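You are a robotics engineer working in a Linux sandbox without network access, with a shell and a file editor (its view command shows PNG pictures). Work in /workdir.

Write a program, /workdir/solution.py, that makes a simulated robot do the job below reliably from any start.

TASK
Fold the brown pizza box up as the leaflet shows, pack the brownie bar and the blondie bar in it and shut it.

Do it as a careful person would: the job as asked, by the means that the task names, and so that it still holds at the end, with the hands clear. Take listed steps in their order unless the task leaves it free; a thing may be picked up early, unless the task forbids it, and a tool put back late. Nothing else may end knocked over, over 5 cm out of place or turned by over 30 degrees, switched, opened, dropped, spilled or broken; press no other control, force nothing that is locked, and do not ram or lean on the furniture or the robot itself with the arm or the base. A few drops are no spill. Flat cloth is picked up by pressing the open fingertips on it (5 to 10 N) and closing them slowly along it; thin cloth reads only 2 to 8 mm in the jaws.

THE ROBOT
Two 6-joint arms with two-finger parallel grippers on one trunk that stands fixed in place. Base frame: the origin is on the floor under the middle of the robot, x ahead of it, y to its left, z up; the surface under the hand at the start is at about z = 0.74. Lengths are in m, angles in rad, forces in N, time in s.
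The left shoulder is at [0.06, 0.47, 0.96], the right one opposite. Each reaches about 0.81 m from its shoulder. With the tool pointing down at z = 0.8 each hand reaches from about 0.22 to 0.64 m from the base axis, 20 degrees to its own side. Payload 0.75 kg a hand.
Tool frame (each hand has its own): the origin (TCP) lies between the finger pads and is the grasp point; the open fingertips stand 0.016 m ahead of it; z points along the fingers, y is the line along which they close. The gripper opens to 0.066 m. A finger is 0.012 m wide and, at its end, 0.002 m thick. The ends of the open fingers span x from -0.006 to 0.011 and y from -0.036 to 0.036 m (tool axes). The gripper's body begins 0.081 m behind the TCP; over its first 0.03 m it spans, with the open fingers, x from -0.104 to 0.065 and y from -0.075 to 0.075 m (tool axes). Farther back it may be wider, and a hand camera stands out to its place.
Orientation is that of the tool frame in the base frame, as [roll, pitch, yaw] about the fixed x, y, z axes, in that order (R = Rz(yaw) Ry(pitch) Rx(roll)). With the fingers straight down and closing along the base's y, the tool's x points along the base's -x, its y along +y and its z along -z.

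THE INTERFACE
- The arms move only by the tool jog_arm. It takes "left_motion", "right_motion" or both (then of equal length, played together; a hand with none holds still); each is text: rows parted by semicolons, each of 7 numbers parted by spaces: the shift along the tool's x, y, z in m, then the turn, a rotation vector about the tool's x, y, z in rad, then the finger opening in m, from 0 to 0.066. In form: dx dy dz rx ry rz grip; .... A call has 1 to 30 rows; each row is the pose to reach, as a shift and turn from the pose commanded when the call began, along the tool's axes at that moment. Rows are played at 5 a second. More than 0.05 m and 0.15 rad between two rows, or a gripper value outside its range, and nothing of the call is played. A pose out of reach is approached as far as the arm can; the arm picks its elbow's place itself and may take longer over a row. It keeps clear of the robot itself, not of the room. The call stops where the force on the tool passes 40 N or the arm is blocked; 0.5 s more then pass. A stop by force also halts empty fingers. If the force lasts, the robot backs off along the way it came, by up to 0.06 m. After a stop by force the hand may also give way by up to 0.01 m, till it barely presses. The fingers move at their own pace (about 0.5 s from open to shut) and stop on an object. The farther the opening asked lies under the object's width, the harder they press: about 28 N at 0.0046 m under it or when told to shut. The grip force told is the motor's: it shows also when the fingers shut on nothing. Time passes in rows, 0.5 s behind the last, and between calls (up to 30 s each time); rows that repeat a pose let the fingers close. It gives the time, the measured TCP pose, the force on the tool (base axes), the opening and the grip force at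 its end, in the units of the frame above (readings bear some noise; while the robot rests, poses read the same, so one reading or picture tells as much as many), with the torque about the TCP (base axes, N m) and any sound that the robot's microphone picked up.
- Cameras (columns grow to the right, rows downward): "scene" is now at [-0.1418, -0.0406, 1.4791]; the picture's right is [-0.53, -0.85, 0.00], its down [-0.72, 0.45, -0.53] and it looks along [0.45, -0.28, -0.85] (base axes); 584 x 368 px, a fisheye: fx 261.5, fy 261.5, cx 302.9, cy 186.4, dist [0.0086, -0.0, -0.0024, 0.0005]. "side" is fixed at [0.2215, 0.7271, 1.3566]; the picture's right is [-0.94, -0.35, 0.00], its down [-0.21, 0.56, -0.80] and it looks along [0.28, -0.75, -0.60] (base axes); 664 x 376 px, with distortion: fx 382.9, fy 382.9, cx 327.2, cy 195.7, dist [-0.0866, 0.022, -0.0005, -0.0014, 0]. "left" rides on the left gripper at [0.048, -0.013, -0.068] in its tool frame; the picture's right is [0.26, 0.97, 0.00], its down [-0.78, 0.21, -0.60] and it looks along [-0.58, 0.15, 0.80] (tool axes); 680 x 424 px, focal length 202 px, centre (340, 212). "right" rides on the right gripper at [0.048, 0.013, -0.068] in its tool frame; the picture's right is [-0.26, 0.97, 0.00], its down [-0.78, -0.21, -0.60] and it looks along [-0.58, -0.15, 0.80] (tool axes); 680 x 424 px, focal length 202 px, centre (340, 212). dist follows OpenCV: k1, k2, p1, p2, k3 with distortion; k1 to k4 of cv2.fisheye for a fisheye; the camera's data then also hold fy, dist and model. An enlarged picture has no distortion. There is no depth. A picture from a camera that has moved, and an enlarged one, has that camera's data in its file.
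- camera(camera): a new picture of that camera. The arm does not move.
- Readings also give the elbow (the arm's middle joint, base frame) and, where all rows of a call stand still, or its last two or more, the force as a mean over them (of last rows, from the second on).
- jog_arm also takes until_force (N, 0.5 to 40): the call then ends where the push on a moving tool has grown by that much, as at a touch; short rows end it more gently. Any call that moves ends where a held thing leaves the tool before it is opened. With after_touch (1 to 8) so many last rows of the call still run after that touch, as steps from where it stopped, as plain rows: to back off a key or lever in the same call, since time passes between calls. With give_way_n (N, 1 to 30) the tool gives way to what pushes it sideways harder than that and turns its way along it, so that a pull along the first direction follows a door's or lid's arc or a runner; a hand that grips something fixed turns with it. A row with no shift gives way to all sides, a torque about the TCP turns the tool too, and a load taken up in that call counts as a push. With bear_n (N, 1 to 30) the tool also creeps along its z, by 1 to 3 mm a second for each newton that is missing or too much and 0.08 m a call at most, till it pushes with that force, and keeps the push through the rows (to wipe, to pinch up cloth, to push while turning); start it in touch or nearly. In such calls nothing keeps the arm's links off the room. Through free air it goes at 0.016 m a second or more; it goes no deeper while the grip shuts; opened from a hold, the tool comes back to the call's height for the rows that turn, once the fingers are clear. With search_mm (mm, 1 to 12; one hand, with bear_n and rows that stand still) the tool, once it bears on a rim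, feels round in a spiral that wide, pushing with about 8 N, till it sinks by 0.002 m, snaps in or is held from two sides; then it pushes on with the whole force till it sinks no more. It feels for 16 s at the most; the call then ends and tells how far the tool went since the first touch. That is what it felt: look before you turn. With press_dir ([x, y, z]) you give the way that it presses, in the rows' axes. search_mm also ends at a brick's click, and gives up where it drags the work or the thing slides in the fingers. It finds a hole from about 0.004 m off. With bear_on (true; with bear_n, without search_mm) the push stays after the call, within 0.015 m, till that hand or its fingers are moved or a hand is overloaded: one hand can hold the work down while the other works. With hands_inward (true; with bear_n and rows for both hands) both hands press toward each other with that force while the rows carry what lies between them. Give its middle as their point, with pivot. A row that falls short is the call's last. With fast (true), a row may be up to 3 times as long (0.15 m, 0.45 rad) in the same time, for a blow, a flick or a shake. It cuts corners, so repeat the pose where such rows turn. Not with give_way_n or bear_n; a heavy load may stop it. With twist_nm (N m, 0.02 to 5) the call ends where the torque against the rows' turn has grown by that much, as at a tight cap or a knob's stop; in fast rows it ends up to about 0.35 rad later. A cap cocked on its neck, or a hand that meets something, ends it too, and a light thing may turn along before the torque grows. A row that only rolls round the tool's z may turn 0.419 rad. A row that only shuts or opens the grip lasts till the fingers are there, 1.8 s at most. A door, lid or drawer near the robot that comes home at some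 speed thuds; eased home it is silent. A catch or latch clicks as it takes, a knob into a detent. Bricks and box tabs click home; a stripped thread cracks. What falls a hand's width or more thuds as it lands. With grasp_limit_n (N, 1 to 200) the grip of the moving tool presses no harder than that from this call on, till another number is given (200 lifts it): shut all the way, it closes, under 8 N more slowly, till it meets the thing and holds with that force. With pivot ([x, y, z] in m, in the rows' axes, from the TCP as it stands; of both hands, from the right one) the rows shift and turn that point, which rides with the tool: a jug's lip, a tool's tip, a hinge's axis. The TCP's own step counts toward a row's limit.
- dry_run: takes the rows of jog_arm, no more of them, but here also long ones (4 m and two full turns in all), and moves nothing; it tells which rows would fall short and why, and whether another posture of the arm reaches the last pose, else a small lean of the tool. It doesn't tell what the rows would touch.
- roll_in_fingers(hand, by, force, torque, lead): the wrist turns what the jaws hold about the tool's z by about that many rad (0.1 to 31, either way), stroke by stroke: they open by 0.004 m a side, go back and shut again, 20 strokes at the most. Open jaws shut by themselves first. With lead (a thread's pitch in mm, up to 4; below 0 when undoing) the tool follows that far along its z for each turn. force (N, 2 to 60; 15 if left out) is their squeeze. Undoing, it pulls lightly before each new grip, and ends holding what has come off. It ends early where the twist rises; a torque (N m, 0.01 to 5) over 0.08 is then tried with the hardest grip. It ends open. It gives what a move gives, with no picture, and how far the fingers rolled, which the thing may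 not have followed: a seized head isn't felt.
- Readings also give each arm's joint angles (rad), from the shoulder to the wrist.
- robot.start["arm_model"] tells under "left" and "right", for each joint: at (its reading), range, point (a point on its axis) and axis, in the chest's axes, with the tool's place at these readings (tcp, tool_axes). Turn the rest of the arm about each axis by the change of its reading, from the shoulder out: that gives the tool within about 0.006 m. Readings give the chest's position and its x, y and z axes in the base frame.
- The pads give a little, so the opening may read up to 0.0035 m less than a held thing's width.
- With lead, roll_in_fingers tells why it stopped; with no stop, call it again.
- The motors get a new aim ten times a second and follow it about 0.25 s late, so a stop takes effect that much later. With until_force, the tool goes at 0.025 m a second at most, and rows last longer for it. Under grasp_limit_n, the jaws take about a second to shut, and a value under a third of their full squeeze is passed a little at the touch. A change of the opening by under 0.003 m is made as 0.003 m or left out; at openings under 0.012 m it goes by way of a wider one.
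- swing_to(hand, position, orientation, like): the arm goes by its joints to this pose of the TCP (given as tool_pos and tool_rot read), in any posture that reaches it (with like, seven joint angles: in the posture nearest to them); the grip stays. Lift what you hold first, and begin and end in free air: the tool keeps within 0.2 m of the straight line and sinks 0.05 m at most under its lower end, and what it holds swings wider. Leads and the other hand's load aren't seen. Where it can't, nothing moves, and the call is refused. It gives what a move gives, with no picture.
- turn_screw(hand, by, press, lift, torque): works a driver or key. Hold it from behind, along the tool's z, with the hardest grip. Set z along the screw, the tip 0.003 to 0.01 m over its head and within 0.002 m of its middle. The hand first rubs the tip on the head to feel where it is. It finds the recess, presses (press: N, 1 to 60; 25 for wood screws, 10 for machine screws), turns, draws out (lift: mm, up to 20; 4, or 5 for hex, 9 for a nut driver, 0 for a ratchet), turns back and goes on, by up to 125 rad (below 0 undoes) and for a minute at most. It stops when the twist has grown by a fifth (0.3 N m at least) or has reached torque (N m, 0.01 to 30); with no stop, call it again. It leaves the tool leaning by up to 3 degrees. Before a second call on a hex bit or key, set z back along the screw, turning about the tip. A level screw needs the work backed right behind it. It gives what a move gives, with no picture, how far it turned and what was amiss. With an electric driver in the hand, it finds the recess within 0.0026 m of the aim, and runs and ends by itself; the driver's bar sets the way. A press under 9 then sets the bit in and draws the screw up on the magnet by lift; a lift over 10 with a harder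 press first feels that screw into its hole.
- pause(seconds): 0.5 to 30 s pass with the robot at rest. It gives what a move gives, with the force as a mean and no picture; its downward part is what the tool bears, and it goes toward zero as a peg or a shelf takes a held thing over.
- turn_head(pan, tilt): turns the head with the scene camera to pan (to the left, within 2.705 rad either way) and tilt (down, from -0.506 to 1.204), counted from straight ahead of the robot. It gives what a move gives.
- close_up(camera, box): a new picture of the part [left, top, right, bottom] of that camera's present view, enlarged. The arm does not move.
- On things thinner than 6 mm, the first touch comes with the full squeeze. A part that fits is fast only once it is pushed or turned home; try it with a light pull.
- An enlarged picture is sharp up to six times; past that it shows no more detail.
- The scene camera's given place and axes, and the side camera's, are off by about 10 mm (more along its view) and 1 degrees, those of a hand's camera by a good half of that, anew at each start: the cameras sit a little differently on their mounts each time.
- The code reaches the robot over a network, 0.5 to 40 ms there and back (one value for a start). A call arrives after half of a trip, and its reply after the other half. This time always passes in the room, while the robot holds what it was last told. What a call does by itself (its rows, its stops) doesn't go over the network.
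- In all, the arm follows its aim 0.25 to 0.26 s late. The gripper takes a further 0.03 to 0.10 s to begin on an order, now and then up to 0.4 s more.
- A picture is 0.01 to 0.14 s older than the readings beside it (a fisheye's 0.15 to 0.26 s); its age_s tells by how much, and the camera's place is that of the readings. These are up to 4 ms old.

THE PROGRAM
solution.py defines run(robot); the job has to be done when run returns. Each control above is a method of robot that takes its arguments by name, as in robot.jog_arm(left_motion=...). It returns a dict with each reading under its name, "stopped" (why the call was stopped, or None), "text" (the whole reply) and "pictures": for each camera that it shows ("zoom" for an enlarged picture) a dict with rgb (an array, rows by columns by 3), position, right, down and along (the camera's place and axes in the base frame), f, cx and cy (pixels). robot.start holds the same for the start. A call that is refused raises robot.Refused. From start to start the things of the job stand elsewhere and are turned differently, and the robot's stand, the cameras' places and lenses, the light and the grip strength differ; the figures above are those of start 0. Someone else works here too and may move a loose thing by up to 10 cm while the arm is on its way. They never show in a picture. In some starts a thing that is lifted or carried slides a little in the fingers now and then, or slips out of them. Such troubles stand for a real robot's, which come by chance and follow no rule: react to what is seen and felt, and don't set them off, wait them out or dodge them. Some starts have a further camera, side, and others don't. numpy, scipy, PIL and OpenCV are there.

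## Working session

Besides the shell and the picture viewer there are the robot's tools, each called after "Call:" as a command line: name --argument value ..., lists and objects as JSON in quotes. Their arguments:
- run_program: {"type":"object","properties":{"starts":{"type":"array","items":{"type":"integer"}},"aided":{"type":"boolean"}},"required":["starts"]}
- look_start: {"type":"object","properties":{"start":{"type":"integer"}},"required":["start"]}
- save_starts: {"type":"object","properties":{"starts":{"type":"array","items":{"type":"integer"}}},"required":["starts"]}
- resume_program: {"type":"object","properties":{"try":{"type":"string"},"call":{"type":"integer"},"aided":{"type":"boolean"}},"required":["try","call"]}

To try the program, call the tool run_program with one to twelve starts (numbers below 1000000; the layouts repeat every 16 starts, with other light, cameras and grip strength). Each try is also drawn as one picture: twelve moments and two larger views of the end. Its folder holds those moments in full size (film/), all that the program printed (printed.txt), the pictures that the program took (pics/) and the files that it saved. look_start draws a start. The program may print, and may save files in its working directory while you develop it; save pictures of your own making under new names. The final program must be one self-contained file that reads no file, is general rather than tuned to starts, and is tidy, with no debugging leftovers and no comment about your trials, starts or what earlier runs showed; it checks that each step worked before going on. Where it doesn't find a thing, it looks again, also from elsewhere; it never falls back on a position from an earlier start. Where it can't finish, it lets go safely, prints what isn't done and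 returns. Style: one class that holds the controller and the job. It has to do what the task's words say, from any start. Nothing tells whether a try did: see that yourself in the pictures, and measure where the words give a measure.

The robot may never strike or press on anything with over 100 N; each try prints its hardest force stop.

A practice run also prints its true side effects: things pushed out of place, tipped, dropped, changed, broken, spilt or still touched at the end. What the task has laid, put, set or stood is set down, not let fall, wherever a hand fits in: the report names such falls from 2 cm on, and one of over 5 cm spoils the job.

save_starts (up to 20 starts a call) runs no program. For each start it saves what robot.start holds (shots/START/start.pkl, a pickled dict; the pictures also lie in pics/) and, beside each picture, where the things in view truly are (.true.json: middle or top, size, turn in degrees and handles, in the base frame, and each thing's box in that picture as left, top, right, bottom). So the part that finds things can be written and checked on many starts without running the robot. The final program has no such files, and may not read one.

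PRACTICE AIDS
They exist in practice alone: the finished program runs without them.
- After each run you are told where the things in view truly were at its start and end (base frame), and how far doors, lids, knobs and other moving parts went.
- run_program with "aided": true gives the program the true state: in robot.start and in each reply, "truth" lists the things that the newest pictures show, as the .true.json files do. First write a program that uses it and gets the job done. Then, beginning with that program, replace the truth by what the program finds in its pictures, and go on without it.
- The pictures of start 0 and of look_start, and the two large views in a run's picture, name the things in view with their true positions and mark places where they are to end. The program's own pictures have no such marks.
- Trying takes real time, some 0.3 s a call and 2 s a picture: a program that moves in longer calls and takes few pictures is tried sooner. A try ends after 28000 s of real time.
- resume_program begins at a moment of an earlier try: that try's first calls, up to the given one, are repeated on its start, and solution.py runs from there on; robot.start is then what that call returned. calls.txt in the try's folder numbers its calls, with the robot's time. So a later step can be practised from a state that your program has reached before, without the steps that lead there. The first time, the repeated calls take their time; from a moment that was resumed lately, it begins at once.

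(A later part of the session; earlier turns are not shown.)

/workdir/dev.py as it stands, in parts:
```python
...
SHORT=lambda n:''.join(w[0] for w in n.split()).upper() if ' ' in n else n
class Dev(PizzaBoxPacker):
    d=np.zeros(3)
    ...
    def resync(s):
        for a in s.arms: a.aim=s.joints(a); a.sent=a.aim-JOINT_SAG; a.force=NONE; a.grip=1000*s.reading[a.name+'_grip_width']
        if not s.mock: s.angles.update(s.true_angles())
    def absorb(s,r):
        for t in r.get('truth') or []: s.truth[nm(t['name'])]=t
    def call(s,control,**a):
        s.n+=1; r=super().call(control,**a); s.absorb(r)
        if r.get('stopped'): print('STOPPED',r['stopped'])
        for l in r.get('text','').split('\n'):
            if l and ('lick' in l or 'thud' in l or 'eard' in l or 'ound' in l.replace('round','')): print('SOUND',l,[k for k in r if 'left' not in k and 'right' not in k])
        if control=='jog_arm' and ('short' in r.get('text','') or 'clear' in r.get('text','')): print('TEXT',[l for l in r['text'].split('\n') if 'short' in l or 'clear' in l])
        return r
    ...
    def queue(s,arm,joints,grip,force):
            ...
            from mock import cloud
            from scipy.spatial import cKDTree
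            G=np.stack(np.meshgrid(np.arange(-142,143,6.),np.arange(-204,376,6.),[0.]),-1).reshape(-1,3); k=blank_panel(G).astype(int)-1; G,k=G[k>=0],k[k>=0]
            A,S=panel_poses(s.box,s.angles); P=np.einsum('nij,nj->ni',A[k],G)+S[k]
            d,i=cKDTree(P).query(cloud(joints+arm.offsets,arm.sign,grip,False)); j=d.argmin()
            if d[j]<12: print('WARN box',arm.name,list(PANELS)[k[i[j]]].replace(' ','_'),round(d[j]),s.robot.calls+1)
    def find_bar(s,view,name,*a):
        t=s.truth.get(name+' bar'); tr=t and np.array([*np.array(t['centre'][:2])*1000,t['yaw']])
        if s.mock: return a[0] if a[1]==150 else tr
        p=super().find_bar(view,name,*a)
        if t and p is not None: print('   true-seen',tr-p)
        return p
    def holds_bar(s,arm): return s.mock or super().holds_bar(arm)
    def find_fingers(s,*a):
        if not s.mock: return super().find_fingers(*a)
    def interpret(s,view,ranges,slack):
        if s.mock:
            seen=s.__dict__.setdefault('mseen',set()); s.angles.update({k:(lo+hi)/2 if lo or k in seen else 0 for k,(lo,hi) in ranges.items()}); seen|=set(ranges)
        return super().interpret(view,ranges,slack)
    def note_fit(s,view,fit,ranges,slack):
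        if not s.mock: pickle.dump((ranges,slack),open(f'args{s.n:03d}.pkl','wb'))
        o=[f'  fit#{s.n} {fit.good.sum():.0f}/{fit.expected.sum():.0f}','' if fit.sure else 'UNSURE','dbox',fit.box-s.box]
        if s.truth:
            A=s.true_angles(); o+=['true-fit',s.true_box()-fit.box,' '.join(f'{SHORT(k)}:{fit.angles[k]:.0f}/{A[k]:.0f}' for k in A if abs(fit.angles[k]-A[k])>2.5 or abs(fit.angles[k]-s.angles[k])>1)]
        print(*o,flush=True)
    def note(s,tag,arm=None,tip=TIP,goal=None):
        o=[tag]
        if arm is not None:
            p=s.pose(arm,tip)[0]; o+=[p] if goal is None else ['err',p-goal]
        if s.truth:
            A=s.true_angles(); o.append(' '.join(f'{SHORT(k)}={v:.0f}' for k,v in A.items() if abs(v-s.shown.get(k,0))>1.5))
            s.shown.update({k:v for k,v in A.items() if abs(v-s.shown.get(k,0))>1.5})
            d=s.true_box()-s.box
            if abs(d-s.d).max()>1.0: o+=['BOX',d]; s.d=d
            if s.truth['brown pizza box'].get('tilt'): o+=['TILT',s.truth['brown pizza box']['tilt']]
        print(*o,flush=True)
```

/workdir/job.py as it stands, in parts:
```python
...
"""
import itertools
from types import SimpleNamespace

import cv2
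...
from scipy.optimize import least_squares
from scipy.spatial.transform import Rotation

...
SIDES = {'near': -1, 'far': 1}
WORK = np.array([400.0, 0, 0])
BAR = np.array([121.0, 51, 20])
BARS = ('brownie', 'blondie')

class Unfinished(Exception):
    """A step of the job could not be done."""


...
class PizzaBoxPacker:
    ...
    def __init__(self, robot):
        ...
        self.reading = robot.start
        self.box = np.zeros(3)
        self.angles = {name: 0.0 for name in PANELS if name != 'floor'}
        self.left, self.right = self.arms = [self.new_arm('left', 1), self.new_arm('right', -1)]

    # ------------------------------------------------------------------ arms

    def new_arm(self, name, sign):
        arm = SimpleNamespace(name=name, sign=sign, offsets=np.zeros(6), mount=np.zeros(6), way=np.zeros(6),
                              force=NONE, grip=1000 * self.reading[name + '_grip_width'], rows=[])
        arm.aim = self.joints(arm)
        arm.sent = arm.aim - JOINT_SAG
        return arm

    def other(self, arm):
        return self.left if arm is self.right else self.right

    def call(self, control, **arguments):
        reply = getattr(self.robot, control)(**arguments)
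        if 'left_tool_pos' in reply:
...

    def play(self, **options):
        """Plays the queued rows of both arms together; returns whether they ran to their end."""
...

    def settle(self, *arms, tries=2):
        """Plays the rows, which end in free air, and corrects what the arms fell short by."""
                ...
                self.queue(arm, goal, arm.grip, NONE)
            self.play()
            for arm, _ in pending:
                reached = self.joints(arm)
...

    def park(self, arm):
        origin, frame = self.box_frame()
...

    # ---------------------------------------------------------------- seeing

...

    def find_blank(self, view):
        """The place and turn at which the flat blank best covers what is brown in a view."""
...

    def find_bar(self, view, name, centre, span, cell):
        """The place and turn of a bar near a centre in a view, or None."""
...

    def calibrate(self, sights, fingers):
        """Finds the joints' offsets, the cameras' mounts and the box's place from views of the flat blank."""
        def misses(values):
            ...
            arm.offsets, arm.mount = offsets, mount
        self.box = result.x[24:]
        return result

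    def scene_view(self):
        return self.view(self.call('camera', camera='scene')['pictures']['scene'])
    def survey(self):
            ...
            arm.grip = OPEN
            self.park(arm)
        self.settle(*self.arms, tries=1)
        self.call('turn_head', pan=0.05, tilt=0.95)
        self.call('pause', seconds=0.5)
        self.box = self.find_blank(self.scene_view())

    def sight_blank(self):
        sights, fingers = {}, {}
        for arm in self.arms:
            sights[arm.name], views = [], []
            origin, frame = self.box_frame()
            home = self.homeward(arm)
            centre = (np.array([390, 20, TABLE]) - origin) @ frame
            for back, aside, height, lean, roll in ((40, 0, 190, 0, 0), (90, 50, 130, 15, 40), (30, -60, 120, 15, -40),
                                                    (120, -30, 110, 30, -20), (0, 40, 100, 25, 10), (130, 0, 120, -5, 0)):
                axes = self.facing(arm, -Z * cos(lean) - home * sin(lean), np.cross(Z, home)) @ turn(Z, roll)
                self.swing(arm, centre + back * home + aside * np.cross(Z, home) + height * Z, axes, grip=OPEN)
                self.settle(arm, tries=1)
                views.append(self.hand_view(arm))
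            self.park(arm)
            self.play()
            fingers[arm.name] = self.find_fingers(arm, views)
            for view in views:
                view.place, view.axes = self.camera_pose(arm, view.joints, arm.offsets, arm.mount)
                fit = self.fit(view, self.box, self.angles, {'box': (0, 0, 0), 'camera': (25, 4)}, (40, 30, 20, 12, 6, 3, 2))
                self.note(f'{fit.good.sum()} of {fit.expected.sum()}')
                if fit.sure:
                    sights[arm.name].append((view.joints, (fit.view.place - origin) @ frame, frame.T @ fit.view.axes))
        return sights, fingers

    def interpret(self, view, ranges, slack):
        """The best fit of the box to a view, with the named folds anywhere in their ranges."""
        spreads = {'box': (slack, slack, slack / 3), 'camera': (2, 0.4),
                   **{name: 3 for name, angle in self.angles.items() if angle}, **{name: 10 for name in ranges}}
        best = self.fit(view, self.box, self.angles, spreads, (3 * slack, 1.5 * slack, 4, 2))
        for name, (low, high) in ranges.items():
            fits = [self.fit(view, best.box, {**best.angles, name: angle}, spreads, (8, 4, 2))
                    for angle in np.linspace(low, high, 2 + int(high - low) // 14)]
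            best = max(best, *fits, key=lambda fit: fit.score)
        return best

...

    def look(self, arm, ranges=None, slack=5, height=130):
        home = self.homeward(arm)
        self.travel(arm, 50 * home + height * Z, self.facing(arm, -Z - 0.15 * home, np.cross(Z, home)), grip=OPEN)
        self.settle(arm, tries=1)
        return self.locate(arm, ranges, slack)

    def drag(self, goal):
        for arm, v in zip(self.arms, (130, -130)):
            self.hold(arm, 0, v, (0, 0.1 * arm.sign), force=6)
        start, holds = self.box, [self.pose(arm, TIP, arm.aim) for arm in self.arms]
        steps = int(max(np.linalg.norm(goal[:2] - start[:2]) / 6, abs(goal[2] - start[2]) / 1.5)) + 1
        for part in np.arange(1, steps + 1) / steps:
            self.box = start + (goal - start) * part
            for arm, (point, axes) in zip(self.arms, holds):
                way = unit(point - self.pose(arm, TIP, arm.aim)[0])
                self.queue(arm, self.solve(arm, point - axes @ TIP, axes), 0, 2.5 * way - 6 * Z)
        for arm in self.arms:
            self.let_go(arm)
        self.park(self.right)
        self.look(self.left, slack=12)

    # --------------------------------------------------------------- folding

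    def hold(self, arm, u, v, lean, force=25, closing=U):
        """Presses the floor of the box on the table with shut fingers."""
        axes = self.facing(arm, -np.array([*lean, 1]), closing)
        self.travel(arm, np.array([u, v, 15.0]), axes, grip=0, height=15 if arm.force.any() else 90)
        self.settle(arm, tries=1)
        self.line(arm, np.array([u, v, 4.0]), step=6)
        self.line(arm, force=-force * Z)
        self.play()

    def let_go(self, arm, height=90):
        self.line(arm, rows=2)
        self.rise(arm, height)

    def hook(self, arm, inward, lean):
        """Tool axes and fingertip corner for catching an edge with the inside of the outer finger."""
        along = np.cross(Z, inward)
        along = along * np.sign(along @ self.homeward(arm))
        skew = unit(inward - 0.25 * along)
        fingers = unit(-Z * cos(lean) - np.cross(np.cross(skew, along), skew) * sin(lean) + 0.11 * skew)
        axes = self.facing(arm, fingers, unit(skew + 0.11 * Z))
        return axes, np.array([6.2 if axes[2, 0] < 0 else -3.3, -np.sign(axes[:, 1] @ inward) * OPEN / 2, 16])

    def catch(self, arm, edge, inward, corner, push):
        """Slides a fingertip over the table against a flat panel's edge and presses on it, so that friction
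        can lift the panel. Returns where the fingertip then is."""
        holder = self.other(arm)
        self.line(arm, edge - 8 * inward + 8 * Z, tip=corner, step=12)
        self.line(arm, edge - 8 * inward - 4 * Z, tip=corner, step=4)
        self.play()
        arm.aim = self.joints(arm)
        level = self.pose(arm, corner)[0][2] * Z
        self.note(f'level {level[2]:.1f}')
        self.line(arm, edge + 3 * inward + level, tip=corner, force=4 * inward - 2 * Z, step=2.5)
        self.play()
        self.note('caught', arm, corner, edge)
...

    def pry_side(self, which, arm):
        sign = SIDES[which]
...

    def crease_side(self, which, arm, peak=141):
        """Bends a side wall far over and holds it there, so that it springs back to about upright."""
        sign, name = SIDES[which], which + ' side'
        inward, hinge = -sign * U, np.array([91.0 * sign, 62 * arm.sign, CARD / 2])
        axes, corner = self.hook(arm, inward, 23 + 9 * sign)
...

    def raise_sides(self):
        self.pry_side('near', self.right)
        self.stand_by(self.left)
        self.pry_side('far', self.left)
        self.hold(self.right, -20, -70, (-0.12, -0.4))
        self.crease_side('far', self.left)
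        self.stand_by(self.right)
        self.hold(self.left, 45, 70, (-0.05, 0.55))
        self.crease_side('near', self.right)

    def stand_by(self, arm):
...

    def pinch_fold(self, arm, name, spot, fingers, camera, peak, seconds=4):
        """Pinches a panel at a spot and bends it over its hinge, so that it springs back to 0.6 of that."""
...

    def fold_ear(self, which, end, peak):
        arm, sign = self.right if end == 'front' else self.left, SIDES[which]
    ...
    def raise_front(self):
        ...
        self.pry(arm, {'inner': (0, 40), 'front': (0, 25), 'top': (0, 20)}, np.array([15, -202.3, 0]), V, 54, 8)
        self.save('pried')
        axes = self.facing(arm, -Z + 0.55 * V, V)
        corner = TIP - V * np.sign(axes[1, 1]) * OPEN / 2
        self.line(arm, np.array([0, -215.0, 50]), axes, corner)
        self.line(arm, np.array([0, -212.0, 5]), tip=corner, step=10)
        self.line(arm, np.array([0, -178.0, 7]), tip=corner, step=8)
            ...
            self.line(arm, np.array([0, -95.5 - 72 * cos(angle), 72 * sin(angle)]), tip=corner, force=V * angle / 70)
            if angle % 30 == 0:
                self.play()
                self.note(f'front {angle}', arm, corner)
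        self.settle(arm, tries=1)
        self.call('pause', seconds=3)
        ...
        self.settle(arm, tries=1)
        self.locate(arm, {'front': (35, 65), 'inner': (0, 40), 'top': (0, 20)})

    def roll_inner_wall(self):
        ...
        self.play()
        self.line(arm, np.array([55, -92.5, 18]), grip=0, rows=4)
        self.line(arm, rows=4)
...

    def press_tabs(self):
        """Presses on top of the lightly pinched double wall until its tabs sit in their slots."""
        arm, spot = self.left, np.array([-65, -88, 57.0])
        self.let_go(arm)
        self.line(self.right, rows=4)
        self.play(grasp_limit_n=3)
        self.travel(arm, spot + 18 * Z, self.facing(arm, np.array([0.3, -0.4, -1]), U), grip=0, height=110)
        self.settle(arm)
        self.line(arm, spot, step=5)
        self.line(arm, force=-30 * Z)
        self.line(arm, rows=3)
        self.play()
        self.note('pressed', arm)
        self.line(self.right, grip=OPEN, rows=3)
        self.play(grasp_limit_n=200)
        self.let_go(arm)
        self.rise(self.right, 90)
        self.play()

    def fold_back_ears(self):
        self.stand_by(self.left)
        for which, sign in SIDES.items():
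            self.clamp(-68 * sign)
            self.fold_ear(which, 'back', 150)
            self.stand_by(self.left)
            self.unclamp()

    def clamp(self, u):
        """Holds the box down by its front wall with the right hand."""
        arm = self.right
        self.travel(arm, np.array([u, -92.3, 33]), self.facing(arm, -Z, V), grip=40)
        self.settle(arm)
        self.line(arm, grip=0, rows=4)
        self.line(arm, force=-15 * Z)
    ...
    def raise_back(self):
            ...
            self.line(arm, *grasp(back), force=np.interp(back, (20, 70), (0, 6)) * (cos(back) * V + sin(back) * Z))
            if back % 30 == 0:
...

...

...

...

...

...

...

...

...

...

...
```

```bash
cd /workdir && cp job.py job_v1.py && cat > edit1.py <<'EOF'
import re
s=open('job.py').read()
def cut(first,last,new):
    """replace from def first up to (not incl.) marker last"""
    global s
    i=s.index(first); j=s.index(last,i) if last else len(s); s=s[:i]+new+s[j:]
def rep(a,b):
    global s
    assert s.count(a)==1,(s.count(a),a); s=s.replace(a,b)
rep("import itertools\n","import itertools\nimport re\n")
rep("WORK = np.array([400.0, 0, 0])\n","""
# Where both arms reach the walls, and the lid, best: x, y and turn.
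WALL_WORK = np.array([392.0, 14, 4])
LID_WORK = np.array([418.0, -20, 13])
GAZES = ((0.05, 0.95), (-0.35, 0.95), (0.35, 0.95))
""")
rep('''class Unfinished(Exception):
    """A step of the job could not be done."""
''','''class Setback(Exception):
    """A move was stopped, or a step did not work."""
''')
s=s.replace('Unfinished','Setback')
rep("raise Setback(f'a pose is out of reach {arm.name} {point} {joints}')","self.note(f'REACH {arm.name} {point} {joints}')\n            raise Setback('a pose is out of reach')")
rep("""        self.box = np.zeros(3)
""","""        self.box = WALL_WORK
""")
rep("""        self.left, self.right = self.arms = [self.new_arm('left', 1), self.new_arm('right', -1)]
""","""        self.packed = {}
        self.left, self.right = self.arms = [self.new_arm('left', 1), self.new_arm('right', -1)]
""")
cut("    def new_arm(","    def other(",'''    def new_arm(self, name, sign):
        arm = SimpleNamespace(name=name, sign=sign, offsets=np.zeros(6), mount=np.zeros(6),
                              grip=1000 * self.reading[name + '_grip_width'])
        self.restart(arm)
        return arm

    def restart(self, arm):
        """Drops an arm's queued rows and plans on from where it stands."""
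        arm.aim, arm.rows, arm.force, arm.way = self.joints(arm), [], NONE, np.zeros(6)
        arm.sent = arm.aim - JOINT_SAG

''')
cut("    def play(","    def settle(",'''    def motion(self, arm, count):
        """So many of an arm's queued rows as text for jog_arm."""
        start, start_axes, _ = forward(arm.sent, arm.sign)
        texts = []
        for joints, grip in (arm.rows + arm.rows[-1:] * count)[:count]:
            point, axes, _ = forward(joints, arm.sign)
            row = (*(point - start) @ start_axes / 1000, *spin_of(start_axes.T @ axes), np.clip(grip, 0, OPEN) / 1000)
            texts.append(' '.join(f'{value:.6f}' for value in row))
        return '; '.join(texts)

    def play(self, **options):
        """Plays the queued rows of both arms together. They go on where the jaws merely lost something."""
        while moving := [arm for arm in self.arms if arm.rows]:
            count = min(30, max(len(arm.rows) for arm in moving))
            motions = {arm.name + '_motion': self.motion(arm, count) for arm in moving}
            stop = self.call('jog_arm', **motions, **options)['stopped']
            if not stop:
                for arm in moving:
                    arm.sent, arm.rows = arm.rows[:count][-1][0], arm.rows[count:]
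            elif 'held thing' in stop and (row := re.search(r'row (\\d+)', stop)):
                for arm in self.arms:
                    rows = arm.rows[int(row[1]) - 1:] or arm.rows[-1:] or [(arm.sent, arm.grip)]
                    arm.sent = self.joints(arm) - JOINT_SAG
                    arm.rows = [((arm.sent + rows[0][0]) / 2, rows[0][1]), *rows]
            else:
                for arm in self.arms:
                    self.restart(arm)
                raise Setback(stop)

''')
cut("    def park(","    # ---------------------------------------------------------------- seeing",'''    def park(self, *arms):
        origin, frame = self.box_frame()
        for arm in arms:
            point = (np.array([320, 330 * arm.sign, TABLE + 260]) - origin) @ frame
            self.travel(arm, point, frame.T @ tool_axes(-Z, V), grip=OPEN, height=130)
        self.play()

    def stand_by(self, arm):
        """Takes a hand up and back toward its shoulder, out of the other's way."""
        self.travel(arm, np.array([20, 200 * arm.sign, 140.0]), self.facing(arm, -Z - 0.15 * self.homeward(arm), U))
        self.play()

    def limit_grip(self, arm, newtons):
        self.play()
        self.line(arm)
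        self.play(grasp_limit_n=newtons)

    def withdraw(self):
        """Lets go of whatever the hands touch, setting a held bar down first, and parks them."""
        for arm in self.arms:
            arm.rows = []
        for arm in self.arms:
            self.line(arm, rows=2)
            point, axes = self.pose(arm, TIP)
            if arm.grip < 1 and self.holds_bar(arm):
                self.line(arm, point - (point[2] - 10) * Z, step=6)
            if point[2] < 200:
                self.line(arm, grip=min(arm.grip + 25, OPEN) if arm.grip > 1 or not self.holds_bar(arm) else OPEN, rows=4)
                self.line(arm, self.pose(arm, TIP, arm.aim)[0] - 55 * axes[:, 2], step=12)
            self.limit_grip(arm, 200)
        self.park(*self.arms)

''')
cut("    def find_blank(","    def find_bar(",'''    def find_box(self, view, turns):
        """The place and turn at which the box, as far as it is folded, best covers what is brown in a view."""
        top = self.from_above(view, 0, WALL_WORK, 600, 4)
        evidence = np.clip((top.yellow + top.red - 0.25) * 6, -1, 1) * (top.light > 0.38)
        origin, frame = self.box_frame()
        points = origin + (top.places - WALL_WORK[:2]).reshape(-1, 2) @ frame[:, :2].T
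        shown = first_panel(panel_poses(self.box, self.angles), view.place, points)[0].reshape(evidence.shape) >= 0
        score, box = self.best_cover(top, evidence, lambda places: sample(1.0 * shown, places / 4 + 150.5), 400,
                                     self.box[2] + np.arange(-turns, turns + 1, 2))
        self.note(f'box {score:.2f} {box}')
        return box if score > 0.3 else None

''')
rep("    def calibrate(self, sights, fingers):\n        \"\"\"Finds the joints' offsets, the cameras' mounts and the box's place from views of the flat blank.\"\"\"",
    "    def adjust(self, sights, fingers):\n        \"\"\"Fits the joints' offsets, the cameras' mounts and the box's place to where the cameras saw themselves.\"\"\"")
rep("""        self.box = result.x[24:]
        return result
""","""        self.box = result.x[24:]
        self.note(f'adjusted {result.cost:.0f} {[len(seen) for seen in sights.values()]}')
        return result.cost / sum(map(len, sights.values()))
""")
cut("    def scene_view(","    def interpret(",'''    def scene_views(self):
        """Pictures of the table, with the head turned another way each time."""
        for pan, tilt in GAZES:
            self.call('turn_head', pan=pan, tilt=tilt)
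            self.call('pause', seconds=0.6)
            yield self.view(self.call('camera', camera='scene')['pictures']['scene'])

    def survey(self, turns):
        """Finds the box roughly, with the hands out of the way."""
        self.park(*self.arms)
        for view in self.scene_views():
            if (box := self.find_box(view, turns)) is not None:
                self.box = box
                return
        raise Setback('the box is nowhere to be seen')

    def calibrate(self):
        """Looks at the flat blank from several postures to learn where the hands truly are."""
        sights, fingers = {}, {}
        origin, frame = self.box_frame()
        centre = (np.array([390, 20, TABLE]) - origin) @ frame
        for arm in self.arms:
            sights[arm.name], views = [], []
            home = self.homeward(arm)
            for back, aside, height, lean, roll in ((40, 0, 190, 0, 0), (90, 50, 130, 15, 40), (30, -60, 120, 15, -40),
                                                    (120, -30, 110, 30, -20), (20, 40, 100, 25, 10), (130, 0, 120, -5, 0)):
                axes = self.facing(arm, -Z * cos(lean) - home * sin(lean), np.cross(Z, home)) @ turn(Z, roll)
                self.swing(arm, centre + back * home + aside * np.cross(Z, home) + height * Z, axes, grip=OPEN)
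                self.settle(arm, tries=1)
                views.append(self.hand_view(arm))
            self.park(arm)
            fingers[arm.name] = self.find_fingers(arm, views)
            for view in views:
                view.place, view.axes = self.camera_pose(arm, view.joints, arm.offsets, arm.mount)
                fit = self.fit(view, self.box, self.angles, {'box': (0, 0, 0), 'camera': (25, 4)}, (40, 30, 20, 12, 6, 3, 2))
                self.note(f'{fit.good.sum()} of {fit.expected.sum()}')
                if fit.sure:
                    sights[arm.name].append((view.joints, (fit.view.place - origin) @ frame, frame.T @ fit.view.axes))
        if min(map(len, sights.values())) < 3 or self.adjust(sights, fingers) > 20:
            raise Setback('the views of the blank do not agree')

''')
cut("    def look(","    # --------------------------------------------------------------- folding",'''    def look(self, arm, ranges=None, slack=5, height=130):
        home = self.homeward(arm)
        self.travel(arm, 50 * home + height * Z, self.facing(arm, -Z - 0.15 * home, np.cross(Z, home)), grip=OPEN)
        self.settle(arm, tries=1)
        return self.locate(arm, ranges, slack)

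    def hover(self, arm, point, axes, tip=TIP, grip=None, ranges=None):
        """Goes to a place near the work and finds the box anew from there."""
        self.travel(arm, point, axes, tip, grip)
        self.settle(arm, tries=1)
        return self.locate(arm, ranges)

    def find_anew(self, folds):
        """Finds the box again, and how far the named folds stand."""
        self.survey(30)
        for arm in self.arms:
            self.look(arm, {name: (-10, 100) for name in folds}, slack=12, height=180)
            self.park(arm)

    def on_panel(self, name, spot, angles=None):
        """Where a spot of the flat blank now is in the box's frame, and how its panel is turned."""
        axes, shift = (part[list(PANELS).index(name)] for part in panel_poses(NONE, {**self.angles, **(angles or {})}))
        return axes @ (*spot, CARD / 2) + shift - TABLE * Z, axes

''')
cut("    def hold(","    def let_go(",'''    def hold(self, arm, u, v, lean, force=25, closing=U):
        """Presses the floor of the box on the table with shut fingers."""
        if arm.force.any() and np.linalg.norm(self.pose(arm, TIP)[0] - (u, v, 0)) < 20:
            return
        axes = self.facing(arm, -np.array([*lean, 1]), closing)
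        self.travel(arm, np.array([u, v, 15.0]), axes, grip=0, height=15 if arm.force.any() else 90)
        self.settle(arm, tries=1)
        self.line(arm, np.array([u, v, 4.0]), step=6)
        self.line(arm, force=-force * Z)
        self.play()

    def drag(self, goal, *spots):
        """Slides the box to a goal, with a finger of either hand pressed on it."""
        for _ in range(3):
            if np.linalg.norm(goal[:2] - self.box[:2]) < 9 and abs(goal[2] - self.box[2]) < 2.5:
                return
            for arm, spot, lean in zip(self.arms, spots, (0.12, 0.3)):
                self.hold(arm, *spot, lean * self.homeward(arm)[:2], force=6)
            start, holds = self.box, [self.pose(arm, TIP, arm.aim) for arm in self.arms]
            steps = int(max(np.linalg.norm(goal[:2] - start[:2]) / 6, abs(goal[2] - start[2]) / 1.5)) + 1
            for part in np.arange(1, steps + 1) / steps:
                self.box = start + (goal - start) * part
                for arm, (point, axes) in zip(self.arms, holds):
                    way = unit(point - self.pose(arm, TIP, arm.aim)[0])
                    self.queue(arm, self.solve(arm, point - axes @ TIP, axes), 0, 2.5 * way - 6 * Z)
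            for arm in self.arms:
                self.let_go(arm)
            self.play()
            self.stand_by(self.right)
            if not self.look(self.left, slack=12).sure:
                raise Setback('the box did not follow the fingers')
            self.stand_by(self.left)

''')
cut("    def pry_side(","    def crease_side(",'''    def bend(self, name, goal, peak, stroke):
        """Bends a crease to a peak, farther if need be, until it springs back to about its goal."""
        for attempt in itertools.count():
            if self.angles[name] > goal - 5:
                return
            if attempt == 3:
                raise Setback(f'the {name} does not stay up')
            stroke(name, peak)
            if self.angles[name] > 0.75 * goal:
                peak += min(goal - self.angles[name], 8)

    def pry_side(self, name):
        sign = SIDES[name.split()[0]]
        arm, v = self.left if sign > 0 else self.right, 57 - 7 * sign
        self.stand_by(arm)
        self.hold(self.other(arm), -70 * sign, v, (-0.05 - 0.27 * sign, 0.08 - 0.55 * sign), force=30)
        self.pry(arm, {name: (0, 45)}, np.array([143.0 * sign, v, 0]), -sign * U, 52, 23 + 9 * sign)

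''')
rep('''    def crease_side(self, which, arm, peak=141):
        """Bends a side wall far over and holds it there, so that it springs back to about upright."""
        sign, name = SIDES[which], which + ' side'
''','''    def crease_side(self, name, peak):
        """Bends a side wall far over and holds it there, so that it springs back to about upright."""
        which = name.split()[0]
        sign = SIDES[which]
        arm = self.left if sign > 0 else self.right
        if arm.force.any():
            self.stand_by(arm)
        self.hold(self.other(arm), *((-20, -70, (-0.12, -0.4)) if sign > 0 else (45, 70, (-0.1, 0.55))))
''')
cut("    def raise_sides(","    def pinch_fold(",'''    def raise_sides(self):
        if max(self.angles.values()) < 45:
            self.drag(WALL_WORK, (50, 130), (0, -130))
        for name in ('near side', 'far side'):
            if self.angles[name] < 15:
                self.pry_side(name)
        for name in ('far side', 'near side'):
            self.bend(name, 85, 141, self.crease_side)

''')
cut("    def fold_ear(","        self.save('pried')",'''    def fold_ear(self, name, peak):
        which, end, _ = name.split()
        arm, sign = self.right if end == 'front' else self.left, SIDES[which]
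        if end == 'front':
            self.hold(self.left, 45, 70, (-0.1, 0.55))
        else:
            self.stand_by(arm)
            self.clamp(-60 * sign)
        self.pinch_fold(arm, name, (119 * sign, 127 * arm.sign), -sign * U, sign * arm.sign * V, peak)
        if end == 'back':
            self.stand_by(arm)
            self.unclamp()

    def fold_front_ears(self):
        for which in SIDES:
            self.bend(which + ' front ear', 75, 135, self.fold_ear)

    def raise_front(self):
        arm = self.right
        self.hold(self.left, 45, 70, (-0.1, 0.55))
        if self.angles['front'] > 30:
            return
        self.pry(arm, {'inner': (0, 40), 'front': (0, 25), 'top': (0, 20)}, np.array([76, -202.3, 0]), V, 54, 8)
''')
rep("        self.save('pried')\n","")
rep("""        self.line(arm, np.array([0, -215.0, 50]), axes, corner)
        self.line(arm, np.array([0, -212.0, 5]), tip=corner, step=10)""","""        self.line(arm, np.array([0, -215.0, 55]), axes, corner)
        self.line(arm, np.array([0, -212.0, 5]), tip=corner, step=10)""")
rep("""            if angle % 30 == 0:
                self.play()
                self.note(f'front {angle}', arm, corner)
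""","")
rep("""        self.locate(arm, {'front': (35, 65), 'inner': (0, 40), 'top': (0, 20)})
""","""        self.locate(arm, {'front': (0, 65), 'inner': (0, 40), 'top': (0, 20)})
        if self.angles['front'] < 30:
            raise Setback('the front wall did not come up')
""")
rep("""        self.play()
        self.line(arm, np.array([55, -92.5, 18]), grip=0, rows=4)""","""        self.line(arm, np.array([55, -92.5, 18]), grip=0, rows=4)""")
cut("    def press_tabs(","    def clamp(",'''    def press_tabs(self):
        """Presses on top of the lightly pinched double wall until its tabs sit in their slots."""
        arm, spot = self.left, np.array([-55, -88, 57.0])
        self.let_go(arm)
        self.limit_grip(self.right, 3)
        self.travel(arm, spot + 18 * Z, self.facing(arm, np.array([0.36, -0.4, -1]), U), grip=0, height=110)
        self.settle(arm)
        self.line(arm, spot, step=5)
        self.line(arm, force=-30 * Z)
        self.line(arm, rows=3)
        self.play()
        self.note(f"pressed {self.reading['right_grip_width']}", arm)
        self.line(self.right, grip=OPEN, rows=3)
        self.play(grasp_limit_n=200)
        self.let_go(arm)
        self.rise(self.right, 90)
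        self.stand_by(arm)

    def lock_front(self):
        if min(self.angles[name] for name in ('front', 'inner')) < 80:
            self.raise_front()
            self.roll_inner_wall()
            self.press_tabs()
            self.angles.update({name: 90.0 for name in PANELS if re.search('front|top|inner|side', name)})
            self.look(self.right, {'front': (45, 90), 'inner': (45, 120)})
        if min(self.angles[name] for name in ('front', 'inner')) < 80:
            raise Setback('the tabs did not catch')

    def fold_back_ears(self):
        for which in SIDES:
            self.bend(which + ' back ear', 85, 150, self.fold_ear)

''')
rep("""            if back % 30 == 0:
                self.play()
                self.note(f'back {back}', arm, TIP, grasp(back)[0])
        self.call('pause', seconds=4)""","""        self.play()
        self.call('pause', seconds=4)""")
cut("    def fold_wing(","    def in_box(",'''    def raise_lid(self):
        if self.angles['back'] < 15:
            self.drag(LID_WORK, (30, 200), (0, -25))
            self.hold_floor()
            self.pry_lid()
            self.raise_back()
        if self.angles['back'] < 15:
            raise Setback('the back wall did not come up')

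    def hold_floor(self):
        """Holds the box down while its lid is worked on, unless the bars weigh it down."""
        if not self.packed:
            self.hold(self.right, 0, -20, (-0.1, -0.35), closing=V)

    def fold_lid_part(self, name, peak):
        self.hold_floor()
        if name == 'flap':
            self.pinch_fold(self.left, name, (0, 355), -V, -U, peak)
        else:
            sign = SIDES[name.split()[0]]
            self.pinch_fold(self.left, name, (125 * sign, 299), -V - (0.3 * sign + 0.06) * U, sign * U, peak, 12)

    def fold_lid(self):
        for which in SIDES:
            self.bend(which + ' wing', 91, 154, self.fold_lid_part)
        self.bend('flap', 60, 115, self.fold_lid_part)
        self.park(*self.arms)

    # --------------------------------------------------------------- packing

''')
cut("    def spot_bar(","    def comfortable(",'''    def spot_bar(self, name):
        """Finds a bar with the scene camera, whose own place is trued up by the box."""
        self.park(*self.arms)
        for view in self.scene_views():
            fit = self.fit(view, self.box, self.angles, {'box': (0, 0, 0), 'camera': (12, 1)}, (10, 6, 3, 2))
            self.overview = fit.view if fit.sure else view
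            if (place := self.find_bar(self.overview, name, WALL_WORK, 600, 4)) is not None:
                return place
        raise Setback(f'the {name} bar is nowhere to be seen')

    def blank_distance(self, places, boxes):
        """How far places on the table are from the blank as it slides through those poses."""
        edges = np.vstack([EDGES.place[:, :2] @ turn(Z, box[2])[:2, :2].T + box[:2] for box in boxes])
        covered = [blank_panel((places - box[:2]) @ turn(Z, box[2])[:2, :2]) > 0 for box in boxes]
        return cKDTree(edges).query(places)[0] * ~np.any(covered, 0)

    def free_places(self, place, boxes):
        """The roomiest places for a bar on the bare table, clear of the blank and easily reached by the nearer arm."""
        top = self.from_above(self.overview, 0, WALL_WORK, 400, 4)
        free = (top.light > 0.5) & (top.yellow + top.red < 0.25) & (self.blank_distance(top.places, boxes) > 20)
        room = cv2.distanceTransform(np.uint8(np.pad(free, 1)), cv2.DIST_L2, 5)[1:-1, 1:-1] * top.cell
        reach = top.places - (60, 470 * np.sign(place[1]))
        room = np.min([sample(room, (top.places + step * unit(reach) - top.places[0, 0]) / top.cell + 0.5)
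                       for step in (-42, 0, 42)], 0)
        worth = np.minimum(room, 60) - 0.15 * np.maximum(np.linalg.norm(reach, axis=2) - 530, 0)
        worth = worth - 0.02 * np.linalg.norm(top.places - place[:2], axis=2)
        goals = np.dstack([top.places, np.degrees(np.arctan2(reach[..., 1], reach[..., 0]))])[room > 36]
        return goals[np.argsort(-worth[room > 36])[:40:8]]

''')
rep("from scipy.spatial.transform import Rotation","from scipy.spatial import cKDTree\nfrom scipy.spatial.transform import Rotation")
cut("    def plan_move(","    def holds_bar(",'''    def plan_move(self, place, goals, steepest):
        """The most upright way to take a bar to one of the goals: the arm, its tool's axes in the bar's
        frame at either end, and the goal. None if there is no way."""
        leans = itertools.product((9, 0, 18, -9, -18, *range(22, steepest + 1, 4)), (0, 6, -6, 12, -12),
                                  (0, 4, -4, 8, -8, 12, -12))
        leans = sorted(leans, key=lambda lean: abs(lean[0] - 5) + 4 * abs(lean[1]) + 1.5 * abs(lean[2]))
        point, axes = self.in_box(place)
        for goal, (along, *asides), arm in itertools.product(goals, leans, (self.right, self.left)):
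            first, last = (tool_axes((sin(along), sin(aside), -cos(along)), V) for aside in asides)
            end, end_axes = self.in_box(goal)
            for take in (first, turn(Z, 180) @ first):
                if self.comfortable(arm, point + 8 * Z, axes @ take) and self.comfortable(arm, end + 8 * Z, end_axes @ last):
                    return SimpleNamespace(arm=arm, take=take, put=last, goal=goal)
        return None

''')
cut("    def pick_bar(","    def grip_bar(",'''    def pick_bar(self, name, place, planner):
        """Grips a bar gently across its middle and lifts it; returns the planner's way of moving it."""
        height, arm = 80, None
        for _ in range(12):
            if height > 40:
                plan = planner(place)
                if not plan:
                    raise Setback(f'the {name} bar is out of reach')
                if arm and arm is not plan.arm:
                    self.park(arm)
            point, axes = self.in_box(place)
            self.travel(plan.arm, point + height * Z, axes @ plan.take, grip=OPEN, height=height if arm is plan.arm else 90)
            arm = plan.arm
            self.settle(arm)
            seen = self.find_bar(self.hand_view(arm), name, place, 180, 1.5)
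            if seen is None:
                place, height, arm = self.spot_bar(name), 80, None
                continue
            change = seen - place
            change[2] = (change[2] + 90) % 180 - 90
            place = place + change
            if np.linalg.norm(change) > (40 if height > 40 else 10):
                height = 80
            elif height > 40:
                height = 36
            elif self.grip_bar(arm, place, plan.take):
                return plan
            else:
                height = 80
        raise Setback(f'the {name} bar could not be picked up')

''')
rep('''    def move_bar(self, name, goals):
        """Sets a bar down at one of the goals; returns where it is then seen, or None."""
        plan = self.pick_bar(name, goals)
''','''    def move_bar(self, name, place, planner):
        """Takes a bar to where the planner says; returns where it is then seen."""
        plan = self.pick_bar(name, place, planner)
''')
cut("        self.park(arm)\n        self.play()\n        return seen","    # -------------------------------------------------------------- shutting",'''        self.park(arm)
        return self.spot_bar(name) if seen is None else seen

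    def clear_table(self):
        """Moves a bar aside if it lies where the blank is to be folded."""
        boxes = np.linspace(self.box, WALL_WORK, 6)
        outline = np.array(list(itertools.product(np.linspace(-0.5, 0.5, 5), repeat=2))) * BAR[:2]
        for name in BARS:
            place = self.spot_bar(name)
            for attempt in itertools.count():
                gap = self.blank_distance(place[:2] + outline @ turn(Z, place[2])[:2, :2].T, boxes).min()
                self.note(f'gap {gap:.0f}')
                if gap > 10:
                    break
                if attempt == 3:
                    raise Setback(f'the {name} bar is in the way')
                place = self.move_bar(name, place, lambda start: self.plan_move(start, self.free_places(start, boxes), 34))

    def lies_inside(self, place):
        point, axes = self.in_box(place)
        return (abs(point[:2]) + abs(axes[:2, :2]) @ BAR[:2] / 2 < 80).all()

    def plan_packing(self, place):
        """A way for a bar into the box or, if it lies too far off for that, to a nearer place."""
        slots = [v for v in (42, -30) if all(abs(v - taken) > 55 for taken in self.packed.values())]
        return (self.plan_move(place, [self.box + turn(Z, self.box[2]) @ (0, v, 0) for v in slots], 26)
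                or self.plan_move(place, self.free_places(place, [self.box]), 34))

    def pack(self):
        for name in BARS:
            if name not in self.packed:
                place = self.spot_bar(name)
                for attempt in itertools.count():
                    if self.lies_inside(place):
                        break
                    if attempt == 4:
                        raise Setback(f'the {name} bar is not in the box')
                    place = self.move_bar(name, place, self.plan_packing)
                self.note(f'packed {self.in_box(place)[0]} {place[2] - self.box[2]:.0f}')
                self.packed[name] = self.in_box(place)[0][1]

''')
cut("    def swing_lid(",None,'''    def swing_lid(self):
        """Pushes the lid over from behind until its wings are in, while the right hand stops the box."""
        arm, stop = self.left, self.right
        back, lid = self.angles['back'], self.angles['lid']
        states = [state for state in LID_SWING if sum(state[1:]) > back + lid] or LID_SWING[-1:]
        if back + lid < 45:
            approach = self.behind_lid(182, back, lid) + np.array([(0, 40, 30), (0, 14, -30), (0, -12, -24)])
        else:
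            outward = sin(back + lid) * V - cos(back + lid) * Z
            approach = self.behind_lid(states[0][0], back, lid) + np.outer((45, 25, 8), outward)
        self.travel(arm, approach[0], self.facing(arm, -V * sin(55) - Z * cos(55), U), grip=0)
        self.line(arm, approach[1])
        self.travel(stop, np.array([0, -125.0, 60]), self.facing(stop, V * sin(52) - Z * cos(52), U), grip=OPEN)
        self.settle(arm, stop, tries=1)
        self.line(stop, np.array([0, -110.0, 26]))
        self.line(stop, np.array([0, -98.0, 26]), step=4)
        self.line(arm, approach[2])
        for state in states:
            self.line(arm, self.behind_lid(*state), step=10 if state[2] < 50 else 6)
            if state[2] == 45:
                self.line(arm, rows=2)
                self.play()
                self.note('wings', arm, TIP, self.behind_lid(*state))
                if (self.pose(arm, TIP)[0] - self.behind_lid(*state)) @ unit(V + Z) > 8:
                    raise Setback('the wings did not go in')
        self.play()
        self.angles.update(back=90.0, lid=64.0)

    def straddle(self, lid, flap, above=0):
        """The right hand's pose with one fingertip on the lid and the other on its flap."""
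        spots = (self.on_panel(name, (0, v), {'lid': lid, 'flap': flap}) for name, v in (('lid', 294), ('flap', 357)))
        upper, lower = (point - axes[:, 2] for point, axes in spots)
        return dict(point=(upper + lower) / 2 + above * Z, grip=np.linalg.norm(upper - lower),
                    axes=self.facing(self.right, np.cross(upper - lower, U), upper - lower))

    def tuck_flap(self):
        """The right jaws take the lid over, squeeze its flap in and bring both down, while the left hand
        backs the box."""
        stop, arm, flap = self.left, self.right, self.angles['flap']
        self.line(arm, np.array([0, -135.0, 45]))
        self.line(arm, np.array([0, -135.0, 130]))
        self.line(arm, **self.straddle(64, flap, 35))
        self.settle(arm, tries=1)
        self.line(arm, **self.straddle(64, flap, 8), step=10)
        self.line(arm, **self.straddle(68, flap + 4), step=5)
        self.play()
        self.note('landed', arm, TIP, self.straddle(68, flap + 4)['point'])
        for point in ((0, 50, 105), (0, 125, 70), (0, 115, 38)):
            self.line(stop, np.array(point), step=14)
        self.settle(stop, tries=1)
        self.line(stop, np.array([0, 96.5, 38]), force=-1.5 * V, step=4)
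        self.play()
        self.note('backed', stop)
        for state in ((68, 85), (69, 100), (71, 111), (75, 113), (81, 110)):
            self.line(arm, **self.straddle(*state), force=1.5 * V, rows=3)
        self.play()
        self.note('tucked', arm, TIP, self.straddle(*state)['point'])
        for lid, tilt, grip in ((82, 20, 42), (82, 8, OPEN), (86, 8, OPEN), (90, 8, OPEN)):
            way = cos(tilt) * V + sin(tilt) * Z
            point = self.behind_lid(148, 90, lid) - 2 * Z - way * grip / 2
            self.line(arm, point, self.facing(arm, np.cross(way, U), way), grip=grip, rows=3)
        self.settle(arm, tries=3)
        self.call('pause', seconds=4)
        self.note('pressed', arm, TIP, point)
        self.line(stop, rows=4)
        self.line(stop, np.array([0, 130.0, 50]), step=6)
        self.line(stop, np.array([0, 200.0, 100]))
        self.play()
        self.line(arm, point + 25 * Z, step=6)
        self.line(arm, np.array([0, -170.0, 170]))
        self.park(stop)
        self.angles.update(back=88.0, lid=92.0, flap=88.0)

    def shut(self):
        if self.angles['back'] + self.angles['lid'] < 120:
            self.fold_lid()
        self.swing_lid()
        self.tuck_flap()
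        arm = self.right
        self.hover(arm, np.array([-40, -150.0, 110]), self.facing(arm, 0.3 * V - Z, U), ranges={'lid': (40, 95), 'back': (45, 90)})
        self.look(arm, {'lid': (40, 95), 'back': (45, 90)}, height=190)  # dev
        self.park(arm)  # dev
        self.look(self.left, {'lid': (40, 95), 'back': (45, 90)}, height=190)  # dev

    # --------------------------------------------------------------- the job

    def prepare(self):
        """Finds the blank, makes room for it and brings it within easy reach of both arms."""
        self.survey(90)
        self.calibrate()
        self.clear_table()
        start = self.box
        self.drag(WALL_WORK, (50, 130), (0, -130))
        if np.linalg.norm(self.box[:2] - start[:2]) > 100:
            self.park(*self.arms)
            self.calibrate()

    def stages(self):
        """The job in the leaflet's order: what is done, by which method, and which folds that moves."""
        lid = ('back', 'lid', 'flap')
        return [('finding the box', self.prepare, None),
                ('raising the side walls', self.raise_sides, ('near side', 'far side')),
                ('folding the front ears in', self.fold_front_ears, ('near front ear', 'far front ear')),
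                ('locking the front wall', self.lock_front, ('front', 'top', 'inner')),
                ('folding the back ears in', self.fold_back_ears, ('near back ear', 'far back ear')),
                ('raising the back wall', self.raise_lid, lid),
                ('folding the wings and the flap in', self.fold_lid, (*lid, 'near wing', 'far wing')),
                ('packing the bars', self.pack, ()),
                ('shutting the lid', self.shut, lid)]

    def persist(self, step, folds):
        """Does a stage. After a setback the hands draw back, the box is found anew and the stage goes on."""
        for attempt in range(4):
            try:
                if attempt:
                    self.withdraw()
                if attempt and folds is not None:
                    self.find_anew(folds)
                return step()
            except (Setback, self.robot.Refused) as trouble:
                self.note(f'SETBACK {trouble}')
                last = trouble
        raise Setback(last)

    def run(self, first=0):
        stages = self.stages()
        for number, (_, step, folds) in enumerate(stages):
            if number < first:  # dev
                continue  # dev
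            try:
                self.persist(step, folds)
                self.save(f'stage{number}')
            except Setback as trouble:
                print(f'Not done ({trouble}):', ', '.join(what for what, _, _ in stages[number:]))
                break
        try:
            self.withdraw()
        except (Setback, self.robot.Refused) as trouble:
            print(f'The hands could not be parked ({trouble}).')
''')
rep("BAR = np.array([121.0, 51, 20])","""# The way of the finger that swings the lid over: its distance from the hinge, the back wall's and the lid's angle.
LID_SWING = ((168, 40, 10), (168, 50, 12), (165, 60, 16), (160, 70, 22), (100, 76, 24), (52, 83, 26), (54, 90, 30),
             (56, 91, 36), (60, 91, 45), (64, 91, 51), (68, 91, 57), (72, 90, 64))

BAR = np.array([121.0, 51, 20])""")
open('job.py','w').write(s)
EOF
python3 edit1.py && python3 -c "import job" && grep -n "WORK\b" job.py | grep -v "WALL_WORK\|LID_WORK"; grep -n "def " job.py | awk '{print $3}' | cut -d'(' -f1 | sort | uniq -d
```

```text
grasp
misses
```

```bash
cd /workdir && cat > edit2.py <<'EOF'
s=open('dev.py').read()
def cut(first,last,new):
    global s
    i=s.index(first); j=s.index(last,i); s=s[:i]+new+s[j:]
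cut("    def find_bar(","    def note_fit(",'''    def find_bar(s,view,name,*a):
        t=s.truth.get(name+' bar'); tr=t and np.array([*np.array(t['centre'][:2])*1000,t['yaw']])
        if s.mock:
            B=s.__dict__.setdefault('mbars',{})
            if a[1]==150: B[name]=a[0]; print('WARN moved',name,a[0],s.robot.calls)
            return B.get(name,tr)
        p=super().find_bar(view,name,*a)
        if t and p is not None and abs(tr-p).max()>8: print('   true-seen',tr-p)
        return p
    def holds_bar(s,arm): return (s.mock and sys._getframe(1).f_code.co_name!='withdraw') or super().holds_bar(arm)
    def find_fingers(s,*a):
        if not s.mock: return super().find_fingers(*a)
    def adjust(s,*a):
        if s.mock: return 0
        r=super().adjust(*a)
        for arm in s.arms: print('  ',np.degrees(arm.offsets),arm.mount[:3],np.degrees(arm.mount[3:]))
        return r
    def find_box(s,view,turns):
        if s.mock: return s.true_box() if turns==90 else s.box
        return super().find_box(view,turns)
    def free_places(s,*a):
        if not s.mock: return super().free_places(*a)
        top=s.from_above
        def clean(*b):
            t=top(*b); x,y=np.moveaxis(t.places,-1,0); on=(x+y>250)&(x-y<872+(s.robot.n!=9)*100) if s.robot.n in(3,9,14) else (y>-500)&(x>230)
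            t.light=1.*on; t.yellow=t.red=0*t.light
            for n in BARS:
                p=s.find_bar(None,n,0,0); t.light[(abs((t.places-p[:2])@turn(Z,p[2])[:2,:2])<BAR[:2]/2+6).all(-1)]=0
            return t
        s.from_above=clean; r=super().free_places(*a); del s.from_above; return r
    def interpret(s,view,ranges,slack):
        if s.mock and ranges:
            f=sys._getframe(2); f=f.f_back if f.f_code.co_name in('hover','look') else f; who=f.f_code.co_name; k=next(iter(ranges))
            s.angles.update({'pry':{k:25*f.f_locals.get('attempt',0)},'crease_side':{k:85},'pinch_fold':{k:sum(ranges[k])/1.1*.62-4},'raise_front':{'front':50},
                'pry_lid':{'flap':26*f.f_locals.get('attempt',0),'lid':7*f.f_locals.get('attempt',0)},'raise_back':dict(back=30,lid=8,flap=0)}.get(who,{}))
        return super().interpret(view,ranges,slack)
''')
s=s.replace("            if d[j]<12: print('WARN box'","            if d[j]<6: print('WARN box'")
s=s.replace("list(PANELS)[k[i[j]]].replace(' ','_'),round(d[j]),s.robot.calls+1)","list(PANELS)[k[i[j]]].replace(' ','_'),round(d[j]),where())")
s=s.replace("class Dev(","""def where():
    f=sys._getframe(1); names=[]
    while f: names.append(f.f_code.co_name); f=f.f_back
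    return '/'.join([n for n in names if n not in('queue','line','play','settle','call','jog_arm','travel','swing','rise','persist','run','bend','hover') and n[0] not in '_<'][:2])
class Dev(""")
s=s.replace("if r.get('stopped'): print('STOPPED',r['stopped'])","if r.get('stopped'): print('STOPPED',s.n,where(),r['stopped'][:90])")
s=s.replace("        for l in r.get('text','').split('\\n'):\n            if l and ('lick' in l or 'thud' in l or 'eard' in l or 'ound' in l.replace('round','')): print('SOUND',l,[k for k in r if 'left' not in k and 'right' not in k])",
"        if not s.mock:\n            for k in set(r)-set(s.robot.start)-{'stopped','pictures','truth','text'}:\n                if 'sound' in k or 'heard' in k or k not in s.__dict__.setdefault('keys',set()): print('KEY',s.n,k,str(r[k])[:100]); s.__dict__.setdefault('keys',set()).add(k)\n            for l in r.get('text','').split('\\n'):\n                if 'lick' in l or 'thud' in l: print('SOUND',s.n,l[:100])")
s=s.replace("o=[f'  fit#{s.n} {fit","o=[f'  fit#{s.n} {where().split(\"/\")[-1] if 0 else sys._getframe(2).f_code.co_name} {fit")
open('dev.py','w').write(s)
s=open('mock.py').read()
s=s.replace("s.st=dict(s.start); s.t=0","s.n=n%16; s.st=dict(s.start); s.t=0")
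s=s.replace("        worst=999; plate=999\n","""        from dev import where
        worst=999; plate=999; leaf=999
        a,b=map(np.array,{3:((365,622),(600,275)),9:((240,640),(495,378)),14:((350,535),(657,249))}.get(s.n,((595,380),(595,-320))))
        w=unit(b-a); nrm=np.array([-w[1],w[0]]); L=cKDTree([(*(a+(b-a)*i+nrm*.5*z),740+z) for i in np.linspace(0,1,50) for z in range(0,266,8)])
""")
s=s.replace("            plate=min(plate,","""            leaf=min(leaf,L.query(A)[0].min())
            for h,sg in(('left',1),('right',-1)):
                if h in path:
                    q=path[h][i][0]; P,R,_=forward(q,sg); el=np.array([60,470*sg,960])+spin(-sg*q[0]*Z)@spin(q[1]*V)@(60,0,300)
                    leaf=min(leaf,L.query(np.linspace(el,P-200*R[:,2],15))[0].min()-40)
            plate=min(plate,""")
s=s.replace("if worst<25: print('WARN hands',round(worst),s.calls)","if worst<22: print('WARN hands',round(worst),where())\n        if leaf<25: print('WARN leaflet',round(leaf),where())")
s=s.replace("print('WARN plate',round(plate),s.calls)","print('WARN plate',round(plate),where())")
s=s.replace("if abs(q2-q).max()>.3: print('FAST JOINT',h,np.round(q2-q,2),s.calls)","if abs(q2-q).max()>.45: print('FAST JOINT',h,np.round(q2-q,2),where())")
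s=s.replace("if abs(q2[4])<.25 or q2[2]<.4: print('WARN posture',h,np.round(q2,2),s.calls)","if abs(q2[4])<.2 or q2[2]<.42: print('WARN posture',h,(q2[[2,4]]*100).round(),where())")
s=s.replace("        s.calls+=1; path={}","        from dev import where\n        s.calls+=1; path={}").replace("        from dev import where\n        worst","        worst")
s=s.replace("if 'FAST' in l or 'WARN' in l}.values())[:14]","if 'FAST' in l or 'WARN' in l or 'REACH' in l or 'SETBACK' in l or 'Not done' in l}.values())[:40]")
open('mock.py','w').write(s)
EOF
python3 edit2.py; cat > solution.py <<'EOF'
import sys; sys.path.insert(0,'/workdir')
from dev import *
def run(robot):
    Dev(robot).run()
EOF
(time python3 mock.py 4) 2>&1 | tail -50 & python3 mock.py 9 > tmp/m9.txt 2>&1; wait; echo; cat tmp/m9.txt
```

```text
WARN plate 0 catch/pry
WARN plate 12 catch/pry
WARN hands 3 pry/pry_side
WARN hands 11 pry/pry_side
WARN plate 0 pry/pry_side
WARN plate 12 hold/pry_side
WARN plate 12 pry/pry_side
WARN hands 7 press_tabs/lock_front
WARN hands 19 press_tabs/lock_front
WARN hands 5 stand_by/press_tabs
WARN hands 10 pinch_fold/fold_ear
FAST JOINT left [-0.  -0.  -0.  -0.4 -0.   0.5] pinch_fold/fold_lid_part
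WARN posture left [259.  19.] pinch_fold/fold_lid_part
WARN moved brownie [408.6  20.9  13. ] 240
WARN moved blondie [424.7 -49.2  13. ] 264
WARN box right flap 3 tuck_flap/shut
time 633 calls 293

real	0m34.810s
user	0m34.538s
sys	0m0.112s

WARN moved brownie [ 600.  -178.    28.4] 53
WARN plate 12 pry/pry_side
WARN plate 12 catch/pry
WARN hands 8 pry/pry_side
WARN plate 12 hold/pry_side
WARN hands 12 pry/pry_side
WARN hands 7 press_tabs/lock_front
WARN hands 19 press_tabs/lock_front
WARN hands 5 stand_by/press_tabs
WARN hands 10 pinch_fold/fold_ear
FAST JOINT left [-0.  -0.  -0.  -0.4 -0.   0.5] pinch_fold/fold_lid_part
WARN posture left [259.  19.] pinch_fold/fold_lid_part
WARN leaflet 4 pinch_fold/fold_lid_part
WARN moved brownie [408.6  20.9  13. ] 288
WARN posture left [ 41. 147.] pick_bar/move_bar
WARN moved blondie [424.7 -49.2  13. ] 312
WARN box right flap 3 tuck_flap/shut
time 707 calls 341
```

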